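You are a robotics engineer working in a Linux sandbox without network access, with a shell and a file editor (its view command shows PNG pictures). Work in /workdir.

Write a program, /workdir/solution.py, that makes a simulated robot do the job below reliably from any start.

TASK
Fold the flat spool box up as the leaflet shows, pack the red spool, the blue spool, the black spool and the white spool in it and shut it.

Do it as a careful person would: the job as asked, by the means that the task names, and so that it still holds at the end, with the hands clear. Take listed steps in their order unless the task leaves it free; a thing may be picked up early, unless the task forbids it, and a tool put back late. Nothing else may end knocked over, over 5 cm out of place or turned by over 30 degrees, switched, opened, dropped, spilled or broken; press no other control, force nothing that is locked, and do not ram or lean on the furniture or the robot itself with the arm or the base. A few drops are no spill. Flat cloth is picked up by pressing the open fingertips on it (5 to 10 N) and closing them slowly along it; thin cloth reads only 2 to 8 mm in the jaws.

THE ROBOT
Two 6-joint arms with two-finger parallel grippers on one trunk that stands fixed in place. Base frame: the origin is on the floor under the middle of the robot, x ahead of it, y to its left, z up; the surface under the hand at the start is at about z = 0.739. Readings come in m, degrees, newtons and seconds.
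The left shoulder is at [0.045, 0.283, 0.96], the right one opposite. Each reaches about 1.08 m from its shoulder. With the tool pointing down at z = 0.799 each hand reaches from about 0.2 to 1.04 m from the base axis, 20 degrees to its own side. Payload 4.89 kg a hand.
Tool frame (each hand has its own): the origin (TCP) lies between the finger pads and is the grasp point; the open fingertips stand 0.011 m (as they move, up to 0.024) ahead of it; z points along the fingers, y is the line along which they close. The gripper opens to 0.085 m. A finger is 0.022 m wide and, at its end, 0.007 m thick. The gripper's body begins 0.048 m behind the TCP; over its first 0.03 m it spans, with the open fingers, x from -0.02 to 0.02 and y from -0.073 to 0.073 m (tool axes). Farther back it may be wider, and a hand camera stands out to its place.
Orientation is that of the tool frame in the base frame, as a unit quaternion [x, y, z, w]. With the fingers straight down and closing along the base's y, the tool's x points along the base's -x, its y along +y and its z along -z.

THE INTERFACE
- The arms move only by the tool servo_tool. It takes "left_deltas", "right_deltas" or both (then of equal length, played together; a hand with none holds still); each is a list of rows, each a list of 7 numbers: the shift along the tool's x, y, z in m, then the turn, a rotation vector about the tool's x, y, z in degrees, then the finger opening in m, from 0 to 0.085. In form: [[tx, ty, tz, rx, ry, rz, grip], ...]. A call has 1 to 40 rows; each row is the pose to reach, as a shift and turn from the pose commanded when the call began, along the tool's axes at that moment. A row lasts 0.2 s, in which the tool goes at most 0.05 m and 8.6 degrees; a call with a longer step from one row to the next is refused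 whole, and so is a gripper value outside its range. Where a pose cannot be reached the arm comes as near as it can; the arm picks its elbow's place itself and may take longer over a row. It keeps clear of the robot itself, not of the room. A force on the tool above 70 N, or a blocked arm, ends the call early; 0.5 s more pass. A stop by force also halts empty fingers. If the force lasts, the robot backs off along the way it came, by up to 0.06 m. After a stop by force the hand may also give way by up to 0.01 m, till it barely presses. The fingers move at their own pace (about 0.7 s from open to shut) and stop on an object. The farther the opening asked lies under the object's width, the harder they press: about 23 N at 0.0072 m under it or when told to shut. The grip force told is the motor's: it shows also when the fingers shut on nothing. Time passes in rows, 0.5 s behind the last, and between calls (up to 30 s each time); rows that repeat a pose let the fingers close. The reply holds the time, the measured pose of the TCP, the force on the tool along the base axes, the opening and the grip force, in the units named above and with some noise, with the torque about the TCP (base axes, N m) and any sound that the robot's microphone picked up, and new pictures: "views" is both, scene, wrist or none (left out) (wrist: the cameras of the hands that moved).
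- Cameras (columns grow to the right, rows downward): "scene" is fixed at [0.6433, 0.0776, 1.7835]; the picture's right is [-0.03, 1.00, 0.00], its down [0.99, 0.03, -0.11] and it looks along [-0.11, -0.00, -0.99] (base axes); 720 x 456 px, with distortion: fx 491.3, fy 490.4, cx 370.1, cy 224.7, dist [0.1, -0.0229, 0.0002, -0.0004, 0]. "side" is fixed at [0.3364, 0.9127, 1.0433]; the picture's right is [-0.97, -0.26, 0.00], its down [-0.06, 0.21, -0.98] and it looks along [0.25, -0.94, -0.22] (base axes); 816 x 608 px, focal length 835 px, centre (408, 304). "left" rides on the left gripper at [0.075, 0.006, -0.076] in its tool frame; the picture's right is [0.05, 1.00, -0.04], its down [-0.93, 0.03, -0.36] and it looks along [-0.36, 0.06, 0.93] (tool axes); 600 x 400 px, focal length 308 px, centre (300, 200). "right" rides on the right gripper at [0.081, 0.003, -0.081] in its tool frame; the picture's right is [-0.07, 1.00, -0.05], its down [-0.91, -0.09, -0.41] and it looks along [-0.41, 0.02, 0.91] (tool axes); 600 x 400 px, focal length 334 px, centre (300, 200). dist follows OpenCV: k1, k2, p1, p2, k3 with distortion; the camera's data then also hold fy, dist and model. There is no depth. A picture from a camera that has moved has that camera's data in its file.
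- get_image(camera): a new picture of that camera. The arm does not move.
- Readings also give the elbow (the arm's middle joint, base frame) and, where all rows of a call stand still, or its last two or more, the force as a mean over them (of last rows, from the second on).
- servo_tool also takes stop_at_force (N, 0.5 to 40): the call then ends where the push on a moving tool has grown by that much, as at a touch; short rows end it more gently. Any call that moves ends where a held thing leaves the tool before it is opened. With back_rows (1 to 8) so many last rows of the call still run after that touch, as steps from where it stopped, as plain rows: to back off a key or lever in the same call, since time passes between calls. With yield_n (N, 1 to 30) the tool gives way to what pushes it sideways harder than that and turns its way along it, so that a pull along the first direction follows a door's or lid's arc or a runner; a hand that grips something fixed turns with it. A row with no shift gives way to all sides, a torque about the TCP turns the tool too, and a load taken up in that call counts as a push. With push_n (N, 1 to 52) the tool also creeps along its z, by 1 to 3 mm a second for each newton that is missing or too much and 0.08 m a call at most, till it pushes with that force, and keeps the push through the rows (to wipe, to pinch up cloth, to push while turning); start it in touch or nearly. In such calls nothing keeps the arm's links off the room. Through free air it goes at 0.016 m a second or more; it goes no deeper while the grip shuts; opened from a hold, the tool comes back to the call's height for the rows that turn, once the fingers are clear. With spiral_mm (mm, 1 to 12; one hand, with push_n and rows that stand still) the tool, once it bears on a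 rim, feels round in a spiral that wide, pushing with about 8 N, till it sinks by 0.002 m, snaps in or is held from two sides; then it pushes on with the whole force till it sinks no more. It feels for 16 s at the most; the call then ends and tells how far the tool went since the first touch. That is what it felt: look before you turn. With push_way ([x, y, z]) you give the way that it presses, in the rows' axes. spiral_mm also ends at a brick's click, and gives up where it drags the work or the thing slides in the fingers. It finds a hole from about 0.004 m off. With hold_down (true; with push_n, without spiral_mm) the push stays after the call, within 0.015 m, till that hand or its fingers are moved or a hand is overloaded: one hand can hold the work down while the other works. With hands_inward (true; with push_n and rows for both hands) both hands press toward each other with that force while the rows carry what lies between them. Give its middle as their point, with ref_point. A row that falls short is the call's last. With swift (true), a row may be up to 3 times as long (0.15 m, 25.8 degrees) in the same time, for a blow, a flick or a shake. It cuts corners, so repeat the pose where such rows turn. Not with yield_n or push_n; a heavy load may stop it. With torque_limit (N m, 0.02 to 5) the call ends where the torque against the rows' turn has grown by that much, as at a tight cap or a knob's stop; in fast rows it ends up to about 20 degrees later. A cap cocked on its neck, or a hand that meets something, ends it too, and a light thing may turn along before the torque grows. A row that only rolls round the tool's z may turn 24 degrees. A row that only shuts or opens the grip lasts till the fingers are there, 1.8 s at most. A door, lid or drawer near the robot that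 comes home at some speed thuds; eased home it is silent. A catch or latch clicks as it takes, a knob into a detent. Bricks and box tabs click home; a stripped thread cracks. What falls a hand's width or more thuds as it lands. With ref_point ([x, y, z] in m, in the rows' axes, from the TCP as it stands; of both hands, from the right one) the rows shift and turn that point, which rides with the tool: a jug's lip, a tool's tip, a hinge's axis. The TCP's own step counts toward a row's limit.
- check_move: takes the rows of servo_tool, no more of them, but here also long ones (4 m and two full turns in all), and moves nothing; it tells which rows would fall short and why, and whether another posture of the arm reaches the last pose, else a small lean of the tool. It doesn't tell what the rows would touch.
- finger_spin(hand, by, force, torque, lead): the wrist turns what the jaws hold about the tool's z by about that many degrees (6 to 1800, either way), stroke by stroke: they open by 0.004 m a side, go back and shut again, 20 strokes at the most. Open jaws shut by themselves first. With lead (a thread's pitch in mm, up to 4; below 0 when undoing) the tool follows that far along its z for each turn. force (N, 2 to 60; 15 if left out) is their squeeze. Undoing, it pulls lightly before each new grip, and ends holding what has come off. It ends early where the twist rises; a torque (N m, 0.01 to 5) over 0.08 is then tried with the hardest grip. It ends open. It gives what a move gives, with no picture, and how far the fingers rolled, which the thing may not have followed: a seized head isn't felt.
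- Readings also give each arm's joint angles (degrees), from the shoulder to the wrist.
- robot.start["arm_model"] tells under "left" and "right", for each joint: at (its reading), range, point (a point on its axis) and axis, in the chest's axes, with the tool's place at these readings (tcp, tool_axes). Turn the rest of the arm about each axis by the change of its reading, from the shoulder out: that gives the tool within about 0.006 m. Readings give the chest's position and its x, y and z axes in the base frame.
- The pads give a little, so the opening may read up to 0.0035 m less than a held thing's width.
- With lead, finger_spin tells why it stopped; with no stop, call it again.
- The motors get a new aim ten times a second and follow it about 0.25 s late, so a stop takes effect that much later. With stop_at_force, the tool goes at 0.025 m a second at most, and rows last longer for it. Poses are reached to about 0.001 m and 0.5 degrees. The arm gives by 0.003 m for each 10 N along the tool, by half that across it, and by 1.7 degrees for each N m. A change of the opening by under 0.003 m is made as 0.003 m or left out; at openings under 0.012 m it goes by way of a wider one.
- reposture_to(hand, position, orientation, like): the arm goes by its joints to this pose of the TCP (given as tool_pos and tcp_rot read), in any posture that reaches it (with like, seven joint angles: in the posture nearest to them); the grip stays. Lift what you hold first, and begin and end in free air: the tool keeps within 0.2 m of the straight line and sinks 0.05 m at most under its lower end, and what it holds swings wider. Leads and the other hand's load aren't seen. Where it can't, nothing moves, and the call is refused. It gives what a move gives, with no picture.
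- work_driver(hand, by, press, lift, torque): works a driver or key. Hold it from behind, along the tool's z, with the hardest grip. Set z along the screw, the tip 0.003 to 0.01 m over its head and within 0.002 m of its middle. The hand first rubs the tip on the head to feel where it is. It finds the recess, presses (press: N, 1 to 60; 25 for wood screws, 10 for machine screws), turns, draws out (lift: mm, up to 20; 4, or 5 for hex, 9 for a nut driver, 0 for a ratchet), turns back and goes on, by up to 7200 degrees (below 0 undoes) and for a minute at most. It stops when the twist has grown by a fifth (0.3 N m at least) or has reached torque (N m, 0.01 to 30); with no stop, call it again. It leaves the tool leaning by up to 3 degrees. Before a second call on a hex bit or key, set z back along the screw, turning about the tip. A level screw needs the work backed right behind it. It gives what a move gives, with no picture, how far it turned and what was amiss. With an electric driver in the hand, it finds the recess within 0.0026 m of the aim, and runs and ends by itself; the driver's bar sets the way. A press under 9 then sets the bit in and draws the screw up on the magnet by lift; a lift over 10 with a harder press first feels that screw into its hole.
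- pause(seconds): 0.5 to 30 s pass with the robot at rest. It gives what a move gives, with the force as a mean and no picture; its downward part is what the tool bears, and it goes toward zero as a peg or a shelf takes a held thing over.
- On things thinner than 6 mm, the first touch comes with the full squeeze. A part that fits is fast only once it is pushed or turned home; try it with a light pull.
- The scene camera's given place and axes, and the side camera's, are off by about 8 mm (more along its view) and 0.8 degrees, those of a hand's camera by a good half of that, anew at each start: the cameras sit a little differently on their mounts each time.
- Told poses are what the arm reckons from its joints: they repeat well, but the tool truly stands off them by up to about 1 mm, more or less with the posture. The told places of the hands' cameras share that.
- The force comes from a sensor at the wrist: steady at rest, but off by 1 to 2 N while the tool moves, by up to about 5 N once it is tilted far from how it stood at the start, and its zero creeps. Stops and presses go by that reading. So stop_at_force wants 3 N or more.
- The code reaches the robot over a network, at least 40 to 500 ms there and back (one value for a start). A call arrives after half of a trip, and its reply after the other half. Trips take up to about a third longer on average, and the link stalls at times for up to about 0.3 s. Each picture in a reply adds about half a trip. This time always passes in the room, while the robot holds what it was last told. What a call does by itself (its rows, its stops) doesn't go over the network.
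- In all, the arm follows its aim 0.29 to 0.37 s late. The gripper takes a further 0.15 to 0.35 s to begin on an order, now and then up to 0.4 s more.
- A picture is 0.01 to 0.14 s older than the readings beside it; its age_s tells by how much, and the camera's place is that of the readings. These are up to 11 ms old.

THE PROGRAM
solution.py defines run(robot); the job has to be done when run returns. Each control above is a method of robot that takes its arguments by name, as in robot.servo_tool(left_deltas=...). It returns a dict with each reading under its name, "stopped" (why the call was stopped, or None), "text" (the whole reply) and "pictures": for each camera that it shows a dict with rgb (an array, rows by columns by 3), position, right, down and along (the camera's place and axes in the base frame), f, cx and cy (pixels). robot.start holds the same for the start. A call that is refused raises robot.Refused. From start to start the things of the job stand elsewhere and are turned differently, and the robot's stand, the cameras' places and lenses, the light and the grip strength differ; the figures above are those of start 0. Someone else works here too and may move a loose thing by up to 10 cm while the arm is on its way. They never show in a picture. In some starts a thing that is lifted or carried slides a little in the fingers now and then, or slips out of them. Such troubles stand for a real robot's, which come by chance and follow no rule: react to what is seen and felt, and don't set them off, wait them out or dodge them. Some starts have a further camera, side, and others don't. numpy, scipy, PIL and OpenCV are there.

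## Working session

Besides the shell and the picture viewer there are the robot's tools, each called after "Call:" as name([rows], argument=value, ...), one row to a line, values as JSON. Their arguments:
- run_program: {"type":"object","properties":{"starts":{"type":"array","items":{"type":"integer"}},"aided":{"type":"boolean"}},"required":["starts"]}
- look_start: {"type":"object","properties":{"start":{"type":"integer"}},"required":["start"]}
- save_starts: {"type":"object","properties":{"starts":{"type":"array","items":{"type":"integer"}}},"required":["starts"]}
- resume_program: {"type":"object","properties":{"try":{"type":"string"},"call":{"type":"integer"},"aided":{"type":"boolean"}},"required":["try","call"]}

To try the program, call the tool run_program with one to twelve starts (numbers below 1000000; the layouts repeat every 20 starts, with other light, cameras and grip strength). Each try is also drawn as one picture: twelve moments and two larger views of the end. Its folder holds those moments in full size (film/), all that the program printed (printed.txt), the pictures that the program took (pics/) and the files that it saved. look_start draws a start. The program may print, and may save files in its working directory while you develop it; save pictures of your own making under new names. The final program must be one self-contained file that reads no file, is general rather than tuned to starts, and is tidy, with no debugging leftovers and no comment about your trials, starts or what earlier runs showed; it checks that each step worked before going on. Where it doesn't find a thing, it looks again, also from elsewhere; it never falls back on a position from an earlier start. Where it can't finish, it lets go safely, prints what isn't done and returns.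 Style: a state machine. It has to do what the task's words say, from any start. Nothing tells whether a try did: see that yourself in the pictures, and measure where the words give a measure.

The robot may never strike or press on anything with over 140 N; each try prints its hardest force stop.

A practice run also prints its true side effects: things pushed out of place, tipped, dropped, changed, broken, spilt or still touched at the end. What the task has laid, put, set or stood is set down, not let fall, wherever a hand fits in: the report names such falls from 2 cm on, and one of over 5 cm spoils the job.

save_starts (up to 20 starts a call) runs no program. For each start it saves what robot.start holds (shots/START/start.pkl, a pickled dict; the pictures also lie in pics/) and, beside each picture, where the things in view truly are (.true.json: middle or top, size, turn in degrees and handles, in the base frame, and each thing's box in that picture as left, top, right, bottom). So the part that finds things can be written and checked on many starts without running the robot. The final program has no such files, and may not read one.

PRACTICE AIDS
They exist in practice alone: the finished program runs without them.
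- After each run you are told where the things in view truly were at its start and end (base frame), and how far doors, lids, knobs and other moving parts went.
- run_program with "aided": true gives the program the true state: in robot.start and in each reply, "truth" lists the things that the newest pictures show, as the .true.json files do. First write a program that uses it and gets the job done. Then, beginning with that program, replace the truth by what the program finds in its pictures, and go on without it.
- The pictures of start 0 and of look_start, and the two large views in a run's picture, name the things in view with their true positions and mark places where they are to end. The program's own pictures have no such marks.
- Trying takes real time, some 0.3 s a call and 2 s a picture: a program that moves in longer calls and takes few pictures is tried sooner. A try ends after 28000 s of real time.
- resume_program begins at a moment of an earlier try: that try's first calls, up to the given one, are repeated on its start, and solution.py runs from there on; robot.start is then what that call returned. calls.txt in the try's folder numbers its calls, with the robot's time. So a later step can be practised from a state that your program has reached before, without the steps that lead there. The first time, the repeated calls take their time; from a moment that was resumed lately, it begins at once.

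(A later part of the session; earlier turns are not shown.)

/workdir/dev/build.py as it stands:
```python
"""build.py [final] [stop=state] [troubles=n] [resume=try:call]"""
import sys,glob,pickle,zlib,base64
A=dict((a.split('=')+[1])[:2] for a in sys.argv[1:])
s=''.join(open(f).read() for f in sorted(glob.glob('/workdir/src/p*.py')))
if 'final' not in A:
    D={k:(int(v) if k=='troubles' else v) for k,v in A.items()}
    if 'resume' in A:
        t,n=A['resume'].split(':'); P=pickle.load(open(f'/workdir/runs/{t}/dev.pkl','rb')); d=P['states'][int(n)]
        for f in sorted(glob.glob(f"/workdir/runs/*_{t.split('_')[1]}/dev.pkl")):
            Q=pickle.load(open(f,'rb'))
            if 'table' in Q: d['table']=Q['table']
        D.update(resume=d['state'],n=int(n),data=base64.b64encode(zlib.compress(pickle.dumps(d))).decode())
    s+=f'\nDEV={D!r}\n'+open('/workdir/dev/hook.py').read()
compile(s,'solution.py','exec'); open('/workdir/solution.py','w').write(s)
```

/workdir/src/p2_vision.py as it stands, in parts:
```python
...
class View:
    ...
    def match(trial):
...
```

View /workdir/runs/032_start16/film.png

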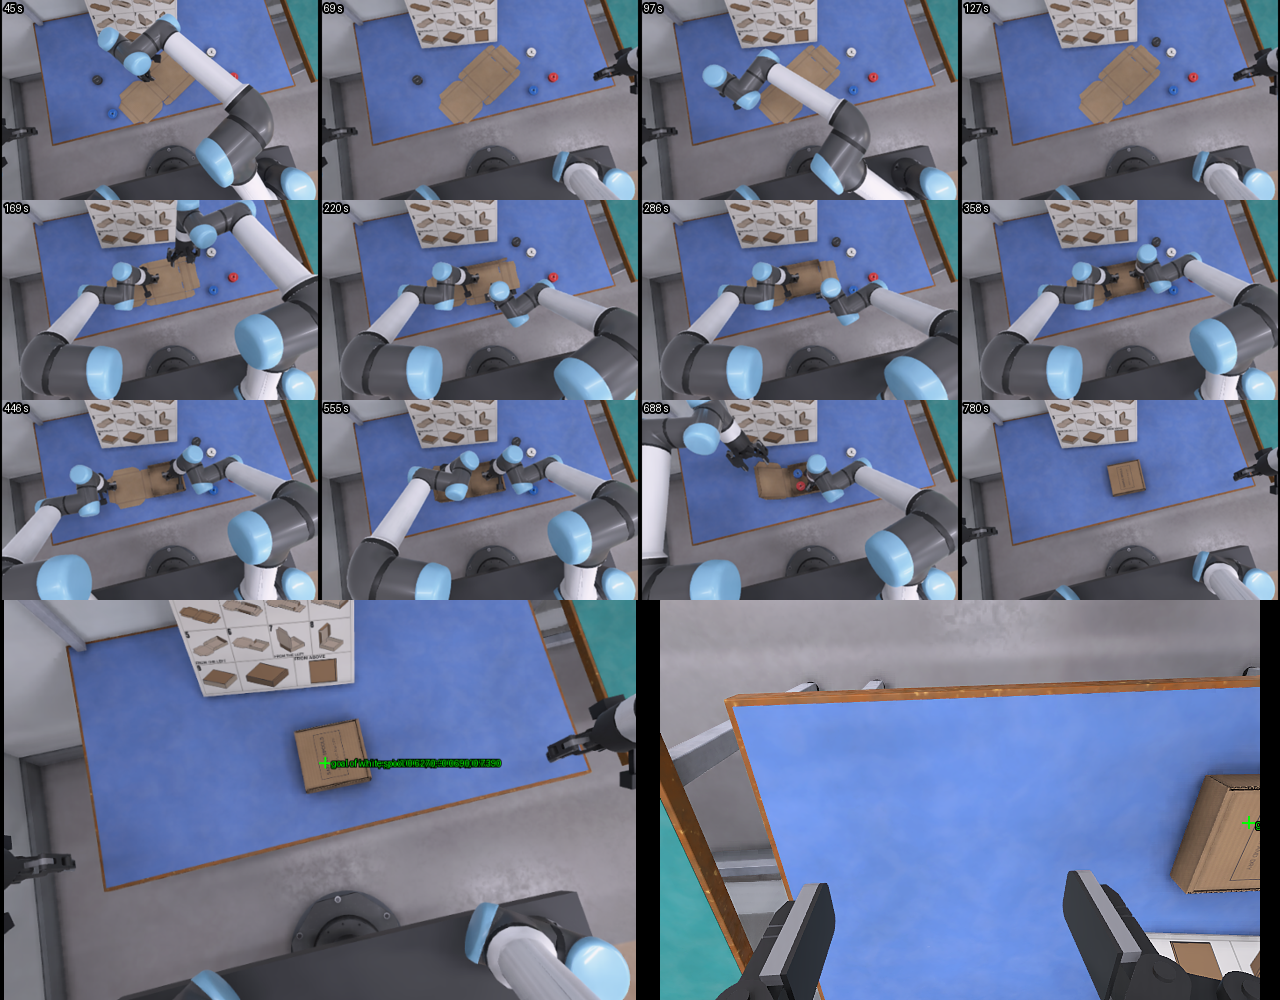

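```bash
cd /workdir
cp -r src /workdir/dev/src_v1; sed -n '/^24[6-9] \|^25[0-9] \|^29[7-9] \|^30[0-9] \|^31[0-3] /p' runs/032_start16/log.txt | cut -c1-170; grep -h heard runs/032_start16/log.txt | cut -c1-40,120-220
```

```text
246 629 look get  
247 633 spot_spool ser r[ 506.6 -299.8 99.6] F[ 0.3 0.3 -0.1] g85.2  
248 633 spot_spool get  
249 635 grasp_spool ser r[ 506.4 -299.9 50.7] F[-0.4 -0.2 -0.3] g85.2  
250 638 grasp_spool ser r[ 506.2 -299.6 6.1] F[-0.4 0.5 0.1] g85.2  
251 639 grasp_spool ser r[ 506.2 -299.5 5.9] F[-0.1 -0.2 -0.2] g36.0  
252 641 grasp_spool ser r[ 506. -300.1 5.7] F[-0.4 0.1 0.1] g85.2  
253 644 spot_spool ser r[ 506.1 -299.9 100.1] F[-0.7 0. -0.3] g85.2  
254 644 spot_spool get  
255 646 spot_spool ser r[ 477.8 -217.5 100. ] F[-0.3 -0.3 -0.2] g85.2  
256 646 spot_spool get  
257 648 grasp_spool ser r[ 477.3 -217.1 50.2] F[-0.3 0. 0.1] g85.2  
258 651 grasp_spool ser r[ 478. -216.7 6.4] F[-0.6 0.2 0.2] g85.2  
259 653 grasp_spool ser r[ 477.9 -216.7 7.4] F[-0.4 0.1 -0.2] g48.0  
297 720 lower_lid ser l[122.4 202.1 201.7] F[-0.8 0.4 -0.1] g0.0  
298 724 lower_lid ser r[-122. 203.9 200.3] F[ 0.4 -0.2 -0.5] g0.0  
299 726 lower_lid ser l[123.5 201.9 121.8] F[-0.2 0.3 -0.4] g0.0 r[-122.5 202.9 121.6] F[ 0.5 0. -0.7] g0.0  
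300 729 lower_lid ser l[ 88.3 202.7 121.7] F[3.5 1.1 1.1] g0.0 r[-88.6 203.4 121.7] F[-3.9 0.3 -0.9] g0.0  
301 738 lower_lid ser l[ 87.5 -41.2 51.5] F[ 2. -0.6 1.1] g0.0 r[-88.2 -41.3 52. ] F[-3. 0.5 -0.5] g0.0  
302 739 lower_lid ser l[ 87.4 -41.2 51.5] F[ 2.1 -0.8 0.8] g0.0 r[-88.2 -41.3 52. ] F[-2.7 0.3 -0.4] g0.0  
303 741 lower_lid ser l[105.4 -41.3 50.3] F[-0.9 0.3 -0.6] g0.0 r[-105.5 -40.4 52.4] F[ 1.3 -0.2 -0.9] g0.0  
304 743 lower_lid ser l[105.2 -41.5 110.5] F[-1.2 0.4 -0.1] g0.0 r[-106. -40.7 112.2] F[ 0.3 -0.4 -0.6] g0.0  
305 745 tuck_flap ser r[ -0.4 -109.5 80.3] F[ 0.2 0.2 -1.1] g0.0  
306 747 tuck_flap ser l[ 0.1 -44.7 100.3] F[-0.5 0.4 -0.3] g0.0  
307 749 tuck_flap ser l[ -0.1 -44.8 71.9] F[-1.1 0.3 1.3] g0.0 r[ 0. -91.7 50. ] F[-0.5 0.3 -0.8] g0.0  
308 750 tuck_flap ser r[ 0.4 -81.3 50. ] F[-0.3 -0.4 -0.9] g0.0  
309 752 tuck_flap ser l[ -0.1 -45.4 59. ] F[-1. -0. 2.5] g0.0  
310 754 tuck_flap ser r[ 0.7 -140.5 99.8] F[-0.1 0.9 -1.3] g0.0  
311 756 tuck_flap ser l[ -0.3 -46.4 41.9] F[-0.7 2.4 3.6] g0.0  
312 766 tuck_flap pau l[ -0.5 -46.9 41.5] F[-1.1 1.4 1.3] g0.0 r[ 0.6 -140. 99.5] F[-0.2 1. -1.3] g0.0  
313 768 tuck_flap ser l[ -0.3 -47. 55.8] F[-0.3 0.3 -0.8] g0.0  
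152 376 press_rim ser r[ 0.3 -82.7 42.9]he tool changed ['heard: click, click']
```

```bash
cd /workdir && python3 dev/build.py troubles=2 && cat > dev/sum.py <<'E'
"""sum.py [run number]: one short report per try"""
import sys,glob,re,numpy as np
n=sys.argv[1] if len(sys.argv)>1 else sorted(glob.glob('/workdir/runs/*'))[-1].split('/')[-1][:3]
for d in sorted(glob.glob(f'/workdir/runs/{n}_*')):
    L=[l.rstrip() for l in open(d+'/printed.txt') if not l.startswith('.....')]
    E=[np.array(m.split(),float) for l in L for m in re.findall(r'err\[(.*?)\]',l)]
    first={}; bad=[]
    for l in L:
        for k,a,t in re.findall(r' ([\w+-]+)=(-?\d+)(?:/(-?\d+))?',l):
            if int(a)>30: first.setdefault(k,a+(f'/{t}' if t and abs(int(t)-int(a))>1 else ''))
            if t and abs(int(t)-int(a))>6 and k not in('rim','inner'): bad.append(f'{l.split()[0]}:{k}={a}/{t}')
    at=re.findall(r'at\[(.*?)\]',' '.join(L))
    print('###',d.split('/')[-1],'maxerr',np.abs(E).max(0) if E else '', 'at',at[-1] if at else '',' '.join(f'{k}={v}' for k,v in first.items() if k not in('rim','inner')),*bad[:6])
    print('   ',' | '.join(l[:170] for l in L if not re.match(r'\d+ (look|survey)|==|\{',l)),'last',[l for l in L if l.startswith('==')][-1:])
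    try:
        for l in open(d+'/log.txt'):
            m=re.search(r"stopped in row.*|\['.*",l)
            if m and not re.fullmatch(r"stopped in row \d+ \(\w+ hand\): the force on the tool change.{0,3}( \['heard: click(, click)?'\])?\s*",m[0]): print('     ',' '.join(l.split()[:3]),m[0][:190])
    except OSError: pass
E
```

```text
(no output)
```

Call:
run_program(starts=[7,19,4,5,17,12], aided=true)

```text
start 7: the program ran to its end; ended at 33 s after 26 calls; force stops 0; side effects: none; picture: runs/033_start7/film.png
truly, at the start (base frame, m): flat spool box middle [0.677, -0.178, 0.733], turned 112.0 degrees; red spool middle [0.758, -0.369, 0.744], turned -72.0 degrees; flat spool box inside top [0.675, -0.179, 0.735], turned 112.0 degrees; blue spool middle [0.685, 0.172, 0.744], turned 78.0 degrees; black spool middle [0.638, -0.553, 0.744], turned 132.0 degrees; white spool middle [0.566, 0.15, 0.744], turned -107.0 degrees; flat spool box left back ear middle [0.616, -0.311, 0.733], turned to 0.0 degrees (shut 90.0, open 0.0); flat spool box left side middle [0.714, -0.272, 0.733], turned to -0.0 degrees (shut 90.0, open 0.0); flat spool box left lid wing middle [0.516, -0.342, 0.733], turned to 0.0 degrees (shut 90.0, open 0.0); flat spool box right side middle [0.639, -0.084, 0.733], turned to 0.0 degrees (shut 90.0, open 0.0); flat spool box back wall middle [0.578, -0.218, 0.733], turned to -0.0 degrees (shut 90.0, open 0.0); flat spool box left front ear middle [0.814, -0.232, 0.733], turned to -0.0 degrees (shut 90.0, open 0.0); flat spool box right back ear middle [0.541, -0.124, 0.733], turned to 0.0 degrees (shut 90.0, open 0.0); flat spool box right front ear middle [0.739, -0.044, 0.733], turned to 0.0 degrees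 (shut 90.0, open 0.0); flat spool box lid middle [0.484, -0.255, 0.733], turned to -0.0 degrees (shut 90.0, open 0.0); leaflet middle [0.984, -0.21, 0.865], turned -103.0 degrees
truly, at the end (base frame, m): flat spool box middle [0.677, -0.178, 0.733], turned 112.0 degrees; red spool middle [0.758, -0.369, 0.744], turned -72.0 degrees; flat spool box inside top [0.675, -0.179, 0.735], turned 112.0 degrees; blue spool middle [0.685, 0.172, 0.744], turned 78.0 degrees; black spool middle [0.638, -0.553, 0.744], turned 132.0 degrees; white spool middle [0.566, 0.15, 0.744], turned -107.0 degrees; flat spool box right side middle [0.639, -0.084, 0.733], turned to 0.0 degrees (shut 90.0, open 0.0); flat spool box back wall middle [0.578, -0.218, 0.733], turned to -0.0 degrees (shut 90.0, open 0.0); flat spool box right back ear middle [0.541, -0.124, 0.733], turned to 0.0 degrees (shut 90.0, open 0.0); flat spool box front wall middle [0.775, -0.138, 0.733], turned to -0.0 degrees (shut 90.0, open 0.0); flat spool box right front ear middle [0.739, -0.044, 0.733], turned to 0.0 degrees (shut 90.0, open 0.0); flat spool box wall top middle [0.797, -0.13, 0.733], turned to 0.0 degrees (shut 90.0, open 0.0); flat spool box left side middle [0.714, -0.272, 0.733], turned to -0.0 degrees (shut 90.0, open 0.0); flat spool box inner wall middle [0.817, -0.121, 0.733], turned to 0.0 degrees (shut 90.0, open 0.0); flat spool box left back ear middle [0.616, -0.311, 0.733], turned to 0.0 degrees (shut 90.0, open 0.0); flat spool box left front ear middle [0.814, -0.232, 0.733], turned to -0.0 degrees (shut 90.0, open 0.0)
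truly, parts that move: flat spool box left back ear turns from 90 (shut) to 0 (open) degrees: 0 at the start, 0 to 0 on the way, 0 at the end; flat spool box left side turns from 90 (shut) to 0 (open) degrees: -0 at the start, -0 to -0 on the way, -0 at the end; flat spool box left lid wing turns from 90 (shut) to 0 (open) degrees: 0 at the start, 0 to 0 on the way, 0 at the end; flat spool box right side turns from 90 (shut) to 0 (open) degrees: 0 at the start, 0 to 0 on the way, 0 at the end; flat spool box back wall turns from 90 (shut) to 0 (open) degrees: -0 at the start, -0 to -0 on the way, -0 at the end; flat spool box left front ear turns from 90 (shut) to 0 (open) degrees: -0 at the start, -0 to -0 on the way, -0 at the end; flat spool box right back ear turns from 90 (shut) to 0 (open) degrees: 0 at the start, 0 to 0 on the way, 0 at the end; flat spool box right front ear turns from 90 (shut) to 0 (open) degrees: 0 at the start, 0 to 0 on the way, 0 at the end
....................................................................................................................................................................................................................................................................................................................................................................................................................................................................................................................................................................................................................................................................................................................................................................................................................................................................................................................................................................................................................................................................................................................................................................................................................................................................................................................................................................................................................................................................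...............................................................................................................................................................................................................................................................................................................................................................................................................................................................................................................................................................................................................................................................................................................................................................................................................................................................................................................................................................................................................................................................................................................................

start 19: the program ran to its end; ended at 746 s after 305 calls; force stops 0; side effects: none; picture: runs/033_start19/film.png
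truly, at the start (base frame, m): flat spool box middle [0.522, -0.145, 0.75], turned 5.0 degrees; red spool middle [0.576, 0.366, 0.761], turned -63.0 degrees; flat spool box inside top [0.522, -0.143, 0.752], turned 5.0 degrees; blue spool middle [0.514, -0.421, 0.761], turned 179.0 degrees; black spool middle [0.69, 0.256, 0.761], turned -26.0 degrees; white spool middle [0.65, -0.348, 0.761], turned -135.0 degrees; flat spool box inner wall middle [0.534, -0.296, 0.75], turned to 0.0 degrees (shut 90.0, open 0.0); flat spool box wall top middle [0.532, -0.273, 0.75], turned to 0.0 degrees (shut 90.0, open 0.0); flat spool box front wall middle [0.53, -0.251, 0.75], turned to -0.0 degrees (shut 90.0, open 0.0); flat spool box lid flap middle [0.498, 0.158, 0.75], turned to 0.0 degrees (shut 90.0, open 0.0); flat spool box right front ear middle [0.631, -0.244, 0.75], turned to 0.0 degrees (shut 90.0, open 0.0); flat spool box left front ear middle [0.43, -0.26, 0.75], turned to 0.0 degrees (shut 90.0, open 0.0); flat spool box lid middle [0.505, 0.062, 0.75], turned to 0.0 degrees (shut 90.0, open 0.0); flat spool box right lid wing middle [0.597, 0.072, 0.75], turned to 0.0 degrees (shut 90.0, open 0.0); flat spool box left lid wing middle [0.414, 0.057, 0.75], turned to 0.0 degrees (shut 90.0, open 0.0); flat spool box right side middle [0.623, -0.137, 0.75], turned to 0.0 degrees (shut 90.0, open 0.0)
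truly, at the end (base frame, m): flat spool box inside top [0.547, -0.068, 0.752], turned -1.0 degrees; flat spool box wall top middle [0.545, -0.153, 0.79], turned to 85.3 degrees (shut 90.0, open 0.0)
truly, parts that move: flat spool box inner wall turns from 90 (shut) to 0 (open) degrees: 0 at the start, 0 to 109.5 on the way, 93.6 at the end; flat spool box wall top turns from 90 (shut) to 0 (open) degrees: 0 at the start, 0 to 97.3 on the way, 85.3 at the end; flat spool box front wall turns from 90 (shut) to 0 (open) degrees: -0 at the start, -0 to 90.9 on the way, 89.2 at the end; flat spool box lid flap turns from 90 (shut) to 0 (open) degrees: 0 at the start, 0 to 152.3 on the way, 90.8 at the end; flat spool box right front ear turns from 90 (shut) to 0 (open) degrees: 0 at the start, -25.9 to 143.5 on the way, 89.5 at the end; flat spool box left front ear turns from 90 (shut) to 0 (open) degrees: 0 at the start, -51.5 to 142.4 on the way, 89.5 at the end; flat spool box lid turns from 90 (shut) to 0 (open) degrees: 0 at the start, -0.6 to 90.3 on the way, 90.3 at the end; flat spool box right lid wing turns from 90 (shut) to 0 (open) degrees: 0 at the start, 0 to 99.1 on the way, 86.9 at the end
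................................................................................................................................................................................................................................................................................................................................................................................................................................................................................................................................................................................................................................................................................................................................................................................................................................................................................................................................................................................................................................................................................................................................................................................................................................................................................................................................................................................................................................................................................................................................................................................................................................................................................................................................................................................................................................................................................................................................................................................................................................................................................................................................................................................................................................................................................................................................................................................................................................................................................................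...................................................................................................

start 4: the program ran to its end; ended at 24 s after 22 calls; force stops 0; side effects: none; picture: runs/033_start4/film.png
truly, at the start (base frame, m): flat spool box middle [0.733, 0.007, 0.736], turned 148.0 degrees; red spool middle [0.822, -0.252, 0.747], turned 25.0 degrees; flat spool box inside top [0.732, 0.005, 0.737], turned 148.0 degrees; blue spool middle [0.687, 0.267, 0.747], turned 88.0 degrees; black spool middle [0.71, -0.35, 0.747], turned 42.0 degrees; white spool middle [0.846, 0.189, 0.747], turned 62.0 degrees; flat spool box right side middle [0.647, 0.06, 0.736], turned to 0.0 degrees (shut 90.0, open 0.0); flat spool box right front ear middle [0.703, 0.151, 0.736], turned to 0.0 degrees (shut 90.0, open 0.0); flat spool box lid flap middle [0.574, -0.252, 0.736], turned to 0.0 degrees (shut 90.0, open 0.0); flat spool box right lid wing middle [0.545, -0.124, 0.736], turned to 0.0 degrees (shut 90.0, open 0.0); flat spool box lid middle [0.624, -0.17, 0.736], turned to 0.0 degrees (shut 90.0, open 0.0); flat spool box right back ear middle [0.592, -0.03, 0.736], turned to 0.0 degrees (shut 90.0, open 0.0); flat spool box left lid wing middle [0.701, -0.22, 0.736], turned to 0.0 degrees (shut 90.0, open 0.0); flat spool box back wall middle [0.677, -0.084, 0.736], turned to -0.0 degrees (shut 90.0, open 0.0); flat spool box front wall middle [0.789, 0.097, 0.736], turned to -0.0 degrees (shut 90.0, open 0.0); flat spool box wall top middle [0.801, 0.117, 0.736], turned to 0.0 degrees (shut 90.0, open 0.0)
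truly, at the end (base frame, m): flat spool box middle [0.733, 0.007, 0.736], turned 148.0 degrees; red spool middle [0.822, -0.252, 0.747], turned 25.0 degrees; flat spool box inside top [0.732, 0.005, 0.737], turned 148.0 degrees; blue spool middle [0.687, 0.267, 0.747], turned 88.0 degrees; black spool middle [0.71, -0.35, 0.747], turned 42.0 degrees; white spool middle [0.846, 0.189, 0.747], turned 62.0 degrees; flat spool box right side middle [0.647, 0.06, 0.736], turned to 0.0 degrees (shut 90.0, open 0.0); flat spool box back wall middle [0.677, -0.084, 0.736], turned to -0.0 degrees (shut 90.0, open 0.0); flat spool box left side middle [0.819, -0.046, 0.736], turned to 0.0 degrees (shut 90.0, open 0.0); flat spool box front wall middle [0.789, 0.097, 0.736], turned to -0.0 degrees (shut 90.0, open 0.0); flat spool box wall top middle [0.801, 0.117, 0.736], turned to 0.0 degrees (shut 90.0, open 0.0); flat spool box right back ear middle [0.592, -0.03, 0.736], turned to 0.0 degrees (shut 90.0, open 0.0); flat spool box left back ear middle [0.763, -0.136, 0.736], turned to 0.0 degrees (shut 90.0, open 0.0); flat spool box right front ear middle [0.703, 0.151, 0.736], turned to 0.0 degrees (shut 90.0, open 0.0); flat spool box left front ear middle [0.875, 0.046, 0.736], turned to 0.0 degrees (shut 90.0, open 0.0); flat spool box inner wall middle [0.812, 0.136, 0.736], turned to 0.0 degrees (shut 90.0, open 0.0)
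truly, parts that move: flat spool box right side turns from 90 (shut) to 0 (open) degrees: 0 at the start, 0 to 0 on the way, 0 at the end; flat spool box right front ear turns from 90 (shut) to 0 (open) degrees: 0 at the start, 0 to 0 on the way, 0 at the end; flat spool box lid flap turns from 90 (shut) to 0 (open) degrees: 0 at the start, 0 to 0 on the way, 0 at the end; flat spool box right lid wing turns from 90 (shut) to 0 (open) degrees: 0 at the start, 0 to 0 on the way, 0 at the end; flat spool box lid turns from 90 (shut) to 0 (open) degrees: 0 at the start, 0 to 0 on the way, 0 at the end; flat spool box right back ear turns from 90 (shut) to 0 (open) degrees: 0 at the start, 0 to 0 on the way, 0 at the end; flat spool box left lid wing turns from 90 (shut) to 0 (open) degrees: 0 at the start, 0 to 0 on the way, 0 at the end; flat spool box back wall turns from 90 (shut) to 0 (open) degrees: -0 at the start, -0 to -0 on the way, -0 at the end
.......................................................................................................................................................................................................................................................................................................................................................................................................................................................................................................................................................................................................................................................................................................................................................................................................................................................................................................................................................................................................................................................................................................................................................................................................................................................................................................................................................................................................................................................................................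............................................................................................................................................................................................................................................................................................................................................................................................................................................................................................................................................................................................................................................................................................................................................................................................................................................................................................................................................................................................................................................................................................................

start 5: the program ran to its end; ended at 763 s after 307 calls; force stops 0; side effects: the hand isn't clear of reel box; picture: runs/033_start5/film.png
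truly, at the start (base frame, m): flat spool box middle [0.621, 0.051, 0.744], turned 52.0 degrees; red spool middle [0.614, -0.256, 0.754], turned -16.0 degrees; flat spool box inside top [0.619, 0.052, 0.745], turned 52.0 degrees; blue spool middle [0.558, 0.622, 0.754], turned 150.0 degrees; black spool middle [0.706, -0.259, 0.754], turned -30.0 degrees; white spool middle [0.499, 0.484, 0.754], turned 103.0 degrees; flat spool box left front ear middle [0.644, -0.094, 0.744], turned to 0.0 degrees (shut 90.0, open 0.0); flat spool box left side middle [0.559, -0.029, 0.744], turned to 0.0 degrees (shut 90.0, open 0.0); flat spool box inner wall middle [0.741, -0.041, 0.744], turned to 0.0 degrees (shut 90.0, open 0.0); flat spool box wall top middle [0.723, -0.028, 0.744], turned to 0.0 degrees (shut 90.0, open 0.0); flat spool box front wall middle [0.705, -0.014, 0.744], turned to -0.0 degrees (shut 90.0, open 0.0); flat spool box right lid wing middle [0.511, 0.252, 0.744], turned to 0.0 degrees (shut 90.0, open 0.0); flat spool box right back ear middle [0.599, 0.196, 0.744], turned to 0.0 degrees (shut 90.0, open 0.0); leaflet middle [0.896, 0.233, 0.875], turned -71.0 degrees; flat spool box right side middle [0.683, 0.131, 0.744], turned to 0.0 degrees (shut 90.0, open 0.0); flat spool box left back ear middle [0.476, 0.036, 0.744], turned to 0.0 degrees (shut 90.0, open 0.0)
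truly, at the end (base frame, m): flat spool box middle [0.626, 0.059, 0.744], turned 0.0 degrees; red spool middle [0.59, -0.055, 0.754], turned -71.0 degrees; flat spool box inside top [0.626, 0.061, 0.745], turned 0.0 degrees; blue spool middle [0.834, -0.2, 0.754], turned 170.0 degrees; black spool middle [0.736, -0.293, 0.754], turned -34.0 degrees; white spool middle [0.863, -0.115, 0.754], turned 104.0 degrees; flat spool box left front ear middle [0.569, -0.024, 0.763], turned to 89.5 degrees (shut 90.0, open 0.0); flat spool box front wall middle [0.626, -0.028, 0.763], turned to 89.2 degrees (shut 90.0, open 0.0); flat spool box inner wall middle [0.626, -0.021, 0.764], turned to 93.6 degrees (shut 90.0, open 0.0); flat spool box wall top middle [0.626, -0.024, 0.783], turned to 85.3 degrees (shut 90.0, open 0.0); flat spool box left side middle [0.545, 0.059, 0.763], turned to 89.9 degrees (shut 90.0, open 0.0); flat spool box right side middle [0.708, 0.06, 0.763], turned to 88.6 degrees (shut 90.0, open 0.0); flat spool box left back ear middle [0.567, 0.144, 0.763], turned to 85.5 degrees (shut 90.0, open 0.0); flat spool box lid flap middle [0.625, 0.305, 0.868], turned to 91.4 degrees (shut 90.0, open 0.0); flat spool box back wall middle [0.626, 0.163, 0.754], turned to 30.9 degrees (shut 90.0, open 0.0); flat spool box right back ear middle [0.686, 0.145, 0.764], turned to 83.4 degrees (shut 90.0, open 0.0)
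truly, parts that move: flat spool box left front ear turns from 90 (shut) to 0 (open) degrees: 0 at the start, -41.8 to 142.7 on the way, 89.5 at the end; flat spool box left side turns from 90 (shut) to 0 (open) degrees: 0 at the start, 0 to 149.6 on the way, 89.9 at the end; flat spool box inner wall turns from 90 (shut) to 0 (open) degrees: 0 at the start, 0 to 109.1 on the way, 93.6 at the end; flat spool box wall top turns from 90 (shut) to 0 (open) degrees: 0 at the start, 0 to 97.7 on the way, 85.3 at the end; flat spool box front wall turns from 90 (shut) to 0 (open) degrees: -0 at the start, -0 to 91 on the way, 89.2 at the end; flat spool box right lid wing turns from 90 (shut) to 0 (open) degrees: 0 at the start, -0.1 to 99.3 on the way, 54.8 at the end; flat spool box right back ear turns from 90 (shut) to 0 (open) degrees: 0 at the start, -23.6 to 143.1 on the way, 83.4 at the end; flat spool box right side turns from 90 (shut) to 0 (open) degrees: 0 at the start, 0 to 144.3 on the way, 88.6 at the end
........................................................................................................................................................................................................................................................................................................................................................................................................................................................................................................................................................................................................................................................................................................................................................................................................................................................................................................................................................................................................................................................................................................................................................................................................................................................................................................................................................................................................................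...........................................................................................................................................................................................................................................................................................................................................................................................................................................................................................................................................................................................................................................................................................................................................................................................................................................................................................................................................................................................................................................................................................................................................................................

start 17: the program ran to its end; ended at 161 s after 80 calls; force stops 0; side effects: none; picture: runs/033_start17/film.png
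truly, at the start (base frame, m): flat spool box middle [0.59, 0.014, 0.747], turned -31.0 degrees; red spool middle [0.508, -0.199, 0.757], turned 176.0 degrees; flat spool box inside top [0.591, 0.015, 0.748], turned -31.0 degrees; blue spool middle [0.845, 0.257, 0.757], turned -155.0 degrees; black spool middle [0.528, 0.299, 0.757], turned 144.0 degrees; white spool middle [0.741, -0.316, 0.757], turned -164.0 degrees; flat spool box left lid wing middle [0.619, 0.241, 0.747], turned to 0.0 degrees (shut 90.0, open 0.0); flat spool box left back ear middle [0.557, 0.156, 0.747], turned to 0.0 degrees (shut 90.0, open 0.0); flat spool box lid middle [0.696, 0.192, 0.747], turned to 0.0 degrees (shut 90.0, open 0.0); flat spool box lid flap middle [0.746, 0.274, 0.747], turned to 0.0 degrees (shut 90.0, open 0.0); flat spool box right front ear middle [0.621, -0.13, 0.747], turned to 0.0 degrees (shut 90.0, open 0.0); flat spool box back wall middle [0.644, 0.105, 0.747], turned to -0.0 degrees (shut 90.0, open 0.0); flat spool box left side middle [0.503, 0.066, 0.747], turned to 0.0 degrees (shut 90.0, open 0.0); flat spool box inner wall middle [0.512, -0.116, 0.747], turned to 0.0 degrees (shut 90.0, open 0.0); flat spool box right lid wing middle [0.776, 0.147, 0.747], turned to 0.0 degrees (shut 90.0, open 0.0); flat spool box wall top middle [0.524, -0.097, 0.747], turned to 0.0 degrees (shut 90.0, open 0.0)
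truly, at the end (base frame, m): flat spool box middle [0.594, 0.011, 0.747], turned -31.0 degrees; red spool middle [0.494, -0.28, 0.757], turned 176.0 degrees; flat spool box inside top [0.595, 0.012, 0.749], turned -31.0 degrees; blue spool middle [0.488, -0.355, 0.757], turned -110.0 degrees; black spool middle [0.827, -0.284, 0.757], turned 144.0 degrees; white spool middle [0.741, -0.316, 0.757], turned -164.0 degrees; flat spool box back wall middle [0.649, 0.102, 0.747], turned to -0.0 degrees (shut 90.0, open 0.0); flat spool box left back ear middle [0.562, 0.153, 0.747], turned to 0.0 degrees (shut 90.0, open 0.0); flat spool box lid middle [0.701, 0.189, 0.747], turned to 0.0 degrees (shut 90.0, open 0.0); flat spool box right back ear middle [0.735, 0.049, 0.747], turned to 0.0 degrees (shut 90.0, open 0.0); flat spool box left side middle [0.508, 0.063, 0.747], turned to -0.0 degrees (shut 90.0, open 0.0); flat spool box left lid wing middle [0.624, 0.238, 0.747], turned to 0.0 degrees (shut 90.0, open 0.0); flat spool box right lid wing middle [0.781, 0.144, 0.747], turned to 0.0 degrees (shut 90.0, open 0.0); flat spool box right side middle [0.681, -0.041, 0.747], turned to -0.0 degrees (shut 90.0, open 0.0); flat spool box lid flap middle [0.751, 0.271, 0.747], turned to -0.0 degrees (shut 90.0, open 0.0); flat spool box front wall middle [0.54, -0.08, 0.747], turned to 0.0 degrees (shut 90.0, open 0.0)
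truly, parts that move: flat spool box left lid wing turns from 90 (shut) to 0 (open) degrees: 0 at the start, 0 to 0 on the way, 0 at the end; flat spool box left back ear turns from 90 (shut) to 0 (open) degrees: 0 at the start, 0 to 0 on the way, 0 at the end; flat spool box lid turns from 90 (shut) to 0 (open) degrees: 0 at the start, 0 to 0 on the way, 0 at the end; flat spool box lid flap turns from 90 (shut) to 0 (open) degrees: 0 at the start, 0 to 0 on the way, -0 at the end; flat spool box right front ear turns from 90 (shut) to 0 (open) degrees: 0 at the start, 0 to 0 on the way, 0 at the end; flat spool box back wall turns from 90 (shut) to 0 (open) degrees: -0 at the start, -0 to -0 on the way, -0 at the end; flat spool box left side turns from 90 (shut) to 0 (open) degrees: 0 at the start, 0 to 0 on the way, -0 at the end; flat spool box inner wall turns from 90 (shut) to 0 (open) degrees: 0 at the start, 0 to 0 on the way, 0 at the end
...........................................................................................................................................................................................................................................................................................................................................................................................................................................................................................................................................................................................................................................................................................................................................................................................................................................................................................................................................................................................................................................................................................................................................................................................................................................................................................................................................................................................................................................................................................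........................................................................................................................................................................................................................................................................................................................................................................................................................................................................................................................................................................................................................................................................................................................................................................................................................................................................................................................................................................................................................................................................................................

start 12: the program ran to its end; ended at 50 s after 31 calls; force stops 0; side effects: none; picture: runs/033_start12/film.png
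truly, at the start (base frame, m): flat spool box middle [0.635, 0.108, 0.737], turned -9.0 degrees; red spool middle [0.616, -0.148, 0.747], turned -87.0 degrees; flat spool box inside top [0.635, 0.11, 0.739], turned -9.0 degrees; blue spool middle [0.889, 0.515, 0.747], turned 79.0 degrees; black spool middle [0.684, -0.114, 0.747], turned -88.0 degrees; white spool middle [0.693, 0.461, 0.747], turned 106.0 degrees; flat spool box inner wall middle [0.612, -0.042, 0.737], turned to 0.0 degrees (shut 90.0, open 0.0); flat spool box wall top middle [0.615, -0.02, 0.737], turned to 0.0 degrees (shut 90.0, open 0.0); flat spool box front wall middle [0.619, 0.003, 0.737], turned to -0.0 degrees (shut 90.0, open 0.0); flat spool box right front ear middle [0.718, -0.013, 0.737], turned to 0.0 degrees (shut 90.0, open 0.0); flat spool box lid flap middle [0.681, 0.408, 0.737], turned to 0.0 degrees (shut 90.0, open 0.0); flat spool box left front ear middle [0.519, 0.017, 0.737], turned to 0.0 degrees (shut 90.0, open 0.0); flat spool box left lid wing middle [0.576, 0.329, 0.737], turned to 0.0 degrees (shut 90.0, open 0.0); flat spool box right side middle [0.735, 0.093, 0.737], turned to 0.0 degrees (shut 90.0, open 0.0); flat spool box lid middle [0.666, 0.313, 0.737], turned to 0.0 degrees (shut 90.0, open 0.0); flat spool box left side middle [0.535, 0.123, 0.737], turned to 0.0 degrees (shut 90.0, open 0.0)
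truly, at the end (base frame, m): flat spool box middle [0.635, 0.108, 0.737], turned -9.0 degrees; red spool middle [0.616, -0.148, 0.747], turned -87.0 degrees; flat spool box inside top [0.635, 0.11, 0.739], turned -9.0 degrees; blue spool middle [0.889, 0.515, 0.747], turned 79.0 degrees; black spool middle [0.684, -0.114, 0.747], turned -88.0 degrees; white spool middle [0.693, 0.461, 0.747], turned 106.0 degrees; flat spool box right side middle [0.735, 0.093, 0.737], turned to 0.0 degrees (shut 90.0, open 0.0); flat spool box back wall middle [0.651, 0.213, 0.737], turned to -0.0 degrees (shut 90.0, open 0.0); flat spool box front wall middle [0.619, 0.003, 0.737], turned to -0.0 degrees (shut 90.0, open 0.0); flat spool box right back ear middle [0.751, 0.197, 0.737], turned to 0.0 degrees (shut 90.0, open 0.0); flat spool box right front ear middle [0.718, -0.013, 0.737], turned to 0.0 degrees (shut 90.0, open 0.0); flat spool box wall top middle [0.615, -0.02, 0.737], turned to 0.0 degrees (shut 90.0, open 0.0); flat spool box left side middle [0.535, 0.123, 0.737], turned to 0.0 degrees (shut 90.0, open 0.0); flat spool box inner wall middle [0.612, -0.042, 0.737], turned to 0.0 degrees (shut 90.0, open 0.0); flat spool box left back ear middle [0.551, 0.228, 0.737], turned to 0.0 degrees (shut 90.0, open 0.0); flat spool box left front ear middle [0.519, 0.017, 0.737], turned to 0.0 degrees (shut 90.0, open 0.0)
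truly, parts that move: flat spool box inner wall turns from 90 (shut) to 0 (open) degrees: 0 at the start, 0 to 0 on the way, 0 at the end; flat spool box wall top turns from 90 (shut) to 0 (open) degrees: 0 at the start, 0 to 0 on the way, 0 at the end; flat spool box front wall turns from 90 (shut) to 0 (open) degrees: -0 at the start, -0 to -0 on the way, -0 at the end; flat spool box right front ear turns from 90 (shut) to 0 (open) degrees: 0 at the start, 0 to 0 on the way, 0 at the end; flat spool box lid flap turns from 90 (shut) to 0 (open) degrees: 0 at the start, 0 to 0 on the way, 0 at the end; flat spool box left front ear turns from 90 (shut) to 0 (open) degrees: 0 at the start, 0 to 0 on the way, 0 at the end; flat spool box left lid wing turns from 90 (shut) to 0 (open) degrees: 0 at the start, 0 to 0 on the way, 0 at the end; flat spool box right side turns from 90 (shut) to 0 (open) degrees: 0 at the start, 0 to 0 on the way, 0 at the end
.....................................................................................................................................................................................................................................................................................................................................................................................................................................................................................................................................................................................................................................................................................................................................................................................................................................................................................................................................................................................................................................................................................................................................................................................................................................................................................................................................................................................................................................................................................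..............................................................................................................................................................................................................................................................................................................................................................................................................................................................................................................................................................................................................................................................................................................................................................................................................................................................................................................................................................................................................................................................................................................
```

```bash
cd /workdir && python3 dev/sum.py
```

```text
### 033_start12 maxerr  at  
    While trying to find the box and the spools: the right hand fell short of its aim | While trying to find the box and the spools: 0.0852 is not a number from 0 to 0.085 | While trying to find the box and the spools: 0.0852 is not a number from 0 to 0.085 | While trying to find the box and the spools: 0.0852 is not a number from 0 to 0.085 | The hands could not be taken fully clear: 0.0852 is not a number from 0 to 0.085 | Not done: find the box and the spools; move the spools out of the way; lay the flat box square to the robot; fold the sides up; fold the front ears in; raise the front wa | end 25 47.9 last ['== survey call 0 t 0']
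      25 48 survey ['right hand out of reach, approached as far as the arm can: row 3 (row 3: joint 3 at its end (1 is at the shoulder); short by 0.009 m and 6.0 degrees)']
### 033_start17 maxerr [25.6 80.9 31. ] at 620. -70. 360. 
    While trying to move the spools out of the way: the left hand fell short of its aim | While trying to move the spools out of the way: the left hand fell short of its aim | TROUBLE 78 the box is not where it was | end 78 161.2 last ['== place call 66 t 128']
      46 86 go_home ['left hand out of reach, approached as far as the arm can: row 4 (row 4: joint 3 at its end (1 is at the shoulder); short by 0.022 m and 0.0 degrees)']
      48 89 let_go ['left hand out of reach, approached as far as the arm can: row 1 (row 1: joint 3 at its end (1 is at the shoulder); short by 0.016 m and 0.0 degrees)']
### 033_start19 maxerr [1.8 0.8 0.4] at 547.7 -68.9 -1.1 side+=87 side-=91 frontE+=85 frontE-=85 front=42/45 backE+=85 backE-=85/87 back=37 wing+=61 wing-=56 flap=92 lid=90 226:wing+=62/55 253:wing+=63/55 282:wing+=65/55
    The box is folded, packed and shut. | end 303 745.7 last ['== shut call 281 t 683']
### 033_start4 maxerr  at  
    While trying to find the box and the spools: the left hand fell short of its aim | While trying to find the box and the spools: 0.0852 is not a number from 0 to 0.085 | While trying to find the box and the spools: 0.0852 is not a number from 0 to 0.085 | While trying to find the box and the spools: 0.0852 is not a number from 0 to 0.085 | The hands could not be taken fully clear: 0.0852 is not a number from 0 to 0.085 | Not done: find the box and the spools; move the spools out of the way; lay the flat box square to the robot; fold the sides up; fold the front ears in; raise the front wa | end 16 23.6 last ['== survey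 call 0 t 0']
      16 24 survey ['left hand out of reach, approached as far as the arm can: row 4 (row 4: joint 3 at its end (1 is at the shoulder); short by 0.012 m and 7.0 degrees)']
### 033_start5 maxerr [ 18.7 142.3  15.9] at 648.5 69.5 -17.1 side+=87 side-=89 frontE+=85 frontE-=85 front=41/45 backE+=85 backE-=85 back=38/36 wing+=59 wing-=56 flap=93
    While trying to pack the spools: the box is not where it was | TROUBLE 305 the red spool could not be grasped | end 305 762.0 last ['== pack call 279 t 713']
### 033_start7 maxerr  at  
    While trying to find the box and the spools: the left hand fell short of its aim | While trying to find the box and the spools: the left hand fell short of its aim | While trying to find the box and the spools: the left hand fell short of its aim | While trying to find the box and the spools: the left hand fell short of its aim | The hands could not be taken fully clear: the left hand fell short of its aim | Not done: find the box and the spools; move the spools out of the way; lay the flat box square to the robot; fold the sides up; fold the front ears in; raise the front wa | end 24 32.4 last ['== survey call 0 t 0']
      16 23 survey ['left hand out of reach, approached as far as the arm can: row 3 (row 3: joint 3 at its end (1 is at the shoulder); short by 0.01 m and 6.0 degrees)']
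      18 26 let_go ['left hand out of reach, approached as far as the arm can: row 1 (row 1: joint 3 at its end (1 is at the shoulder); short by 0.013 m and 0.0 degrees)']
      20 28 let_go ['left hand out of reach, approached as far as the arm can: row 1 (row 1: joint 3 at its end (1 is at the shoulder); short by 0.013 m and 0.0 degrees)']
      22 30 let_go ['left hand out of reach, approached as far as the arm can: row 1 (row 1: joint 3 at its end (1 is at the shoulder); short by 0.016 m and 0.0 degrees)']
      24 32 let_go ['left hand out of reach, approached as far as the arm can: row 1 (row 1: joint 3 at its end (1 is at the shoulder); short by 0.013 m and 0.0 degrees)']
```

```bash
cd /workdir && wc -l src/*.py && ls runs | tail -20
```

```text
   62 src/p0_head.py
   92 src/p1_model.py
  143 src/p2_vision.py
  235 src/p3_table.py
  151 src/p4_arms.py
  230 src/p5_folds.py
  492 src/p6_job.py
 1405 total
021_start10
022_start10
023_start10
024_start10
025_start10
026_start10
027_start10
029_start16
029_start19
029_start3
029_start7
030_start16
031_start16
032_start16
033_start12
033_start17
033_start19
033_start4
033_start5
033_start7
```

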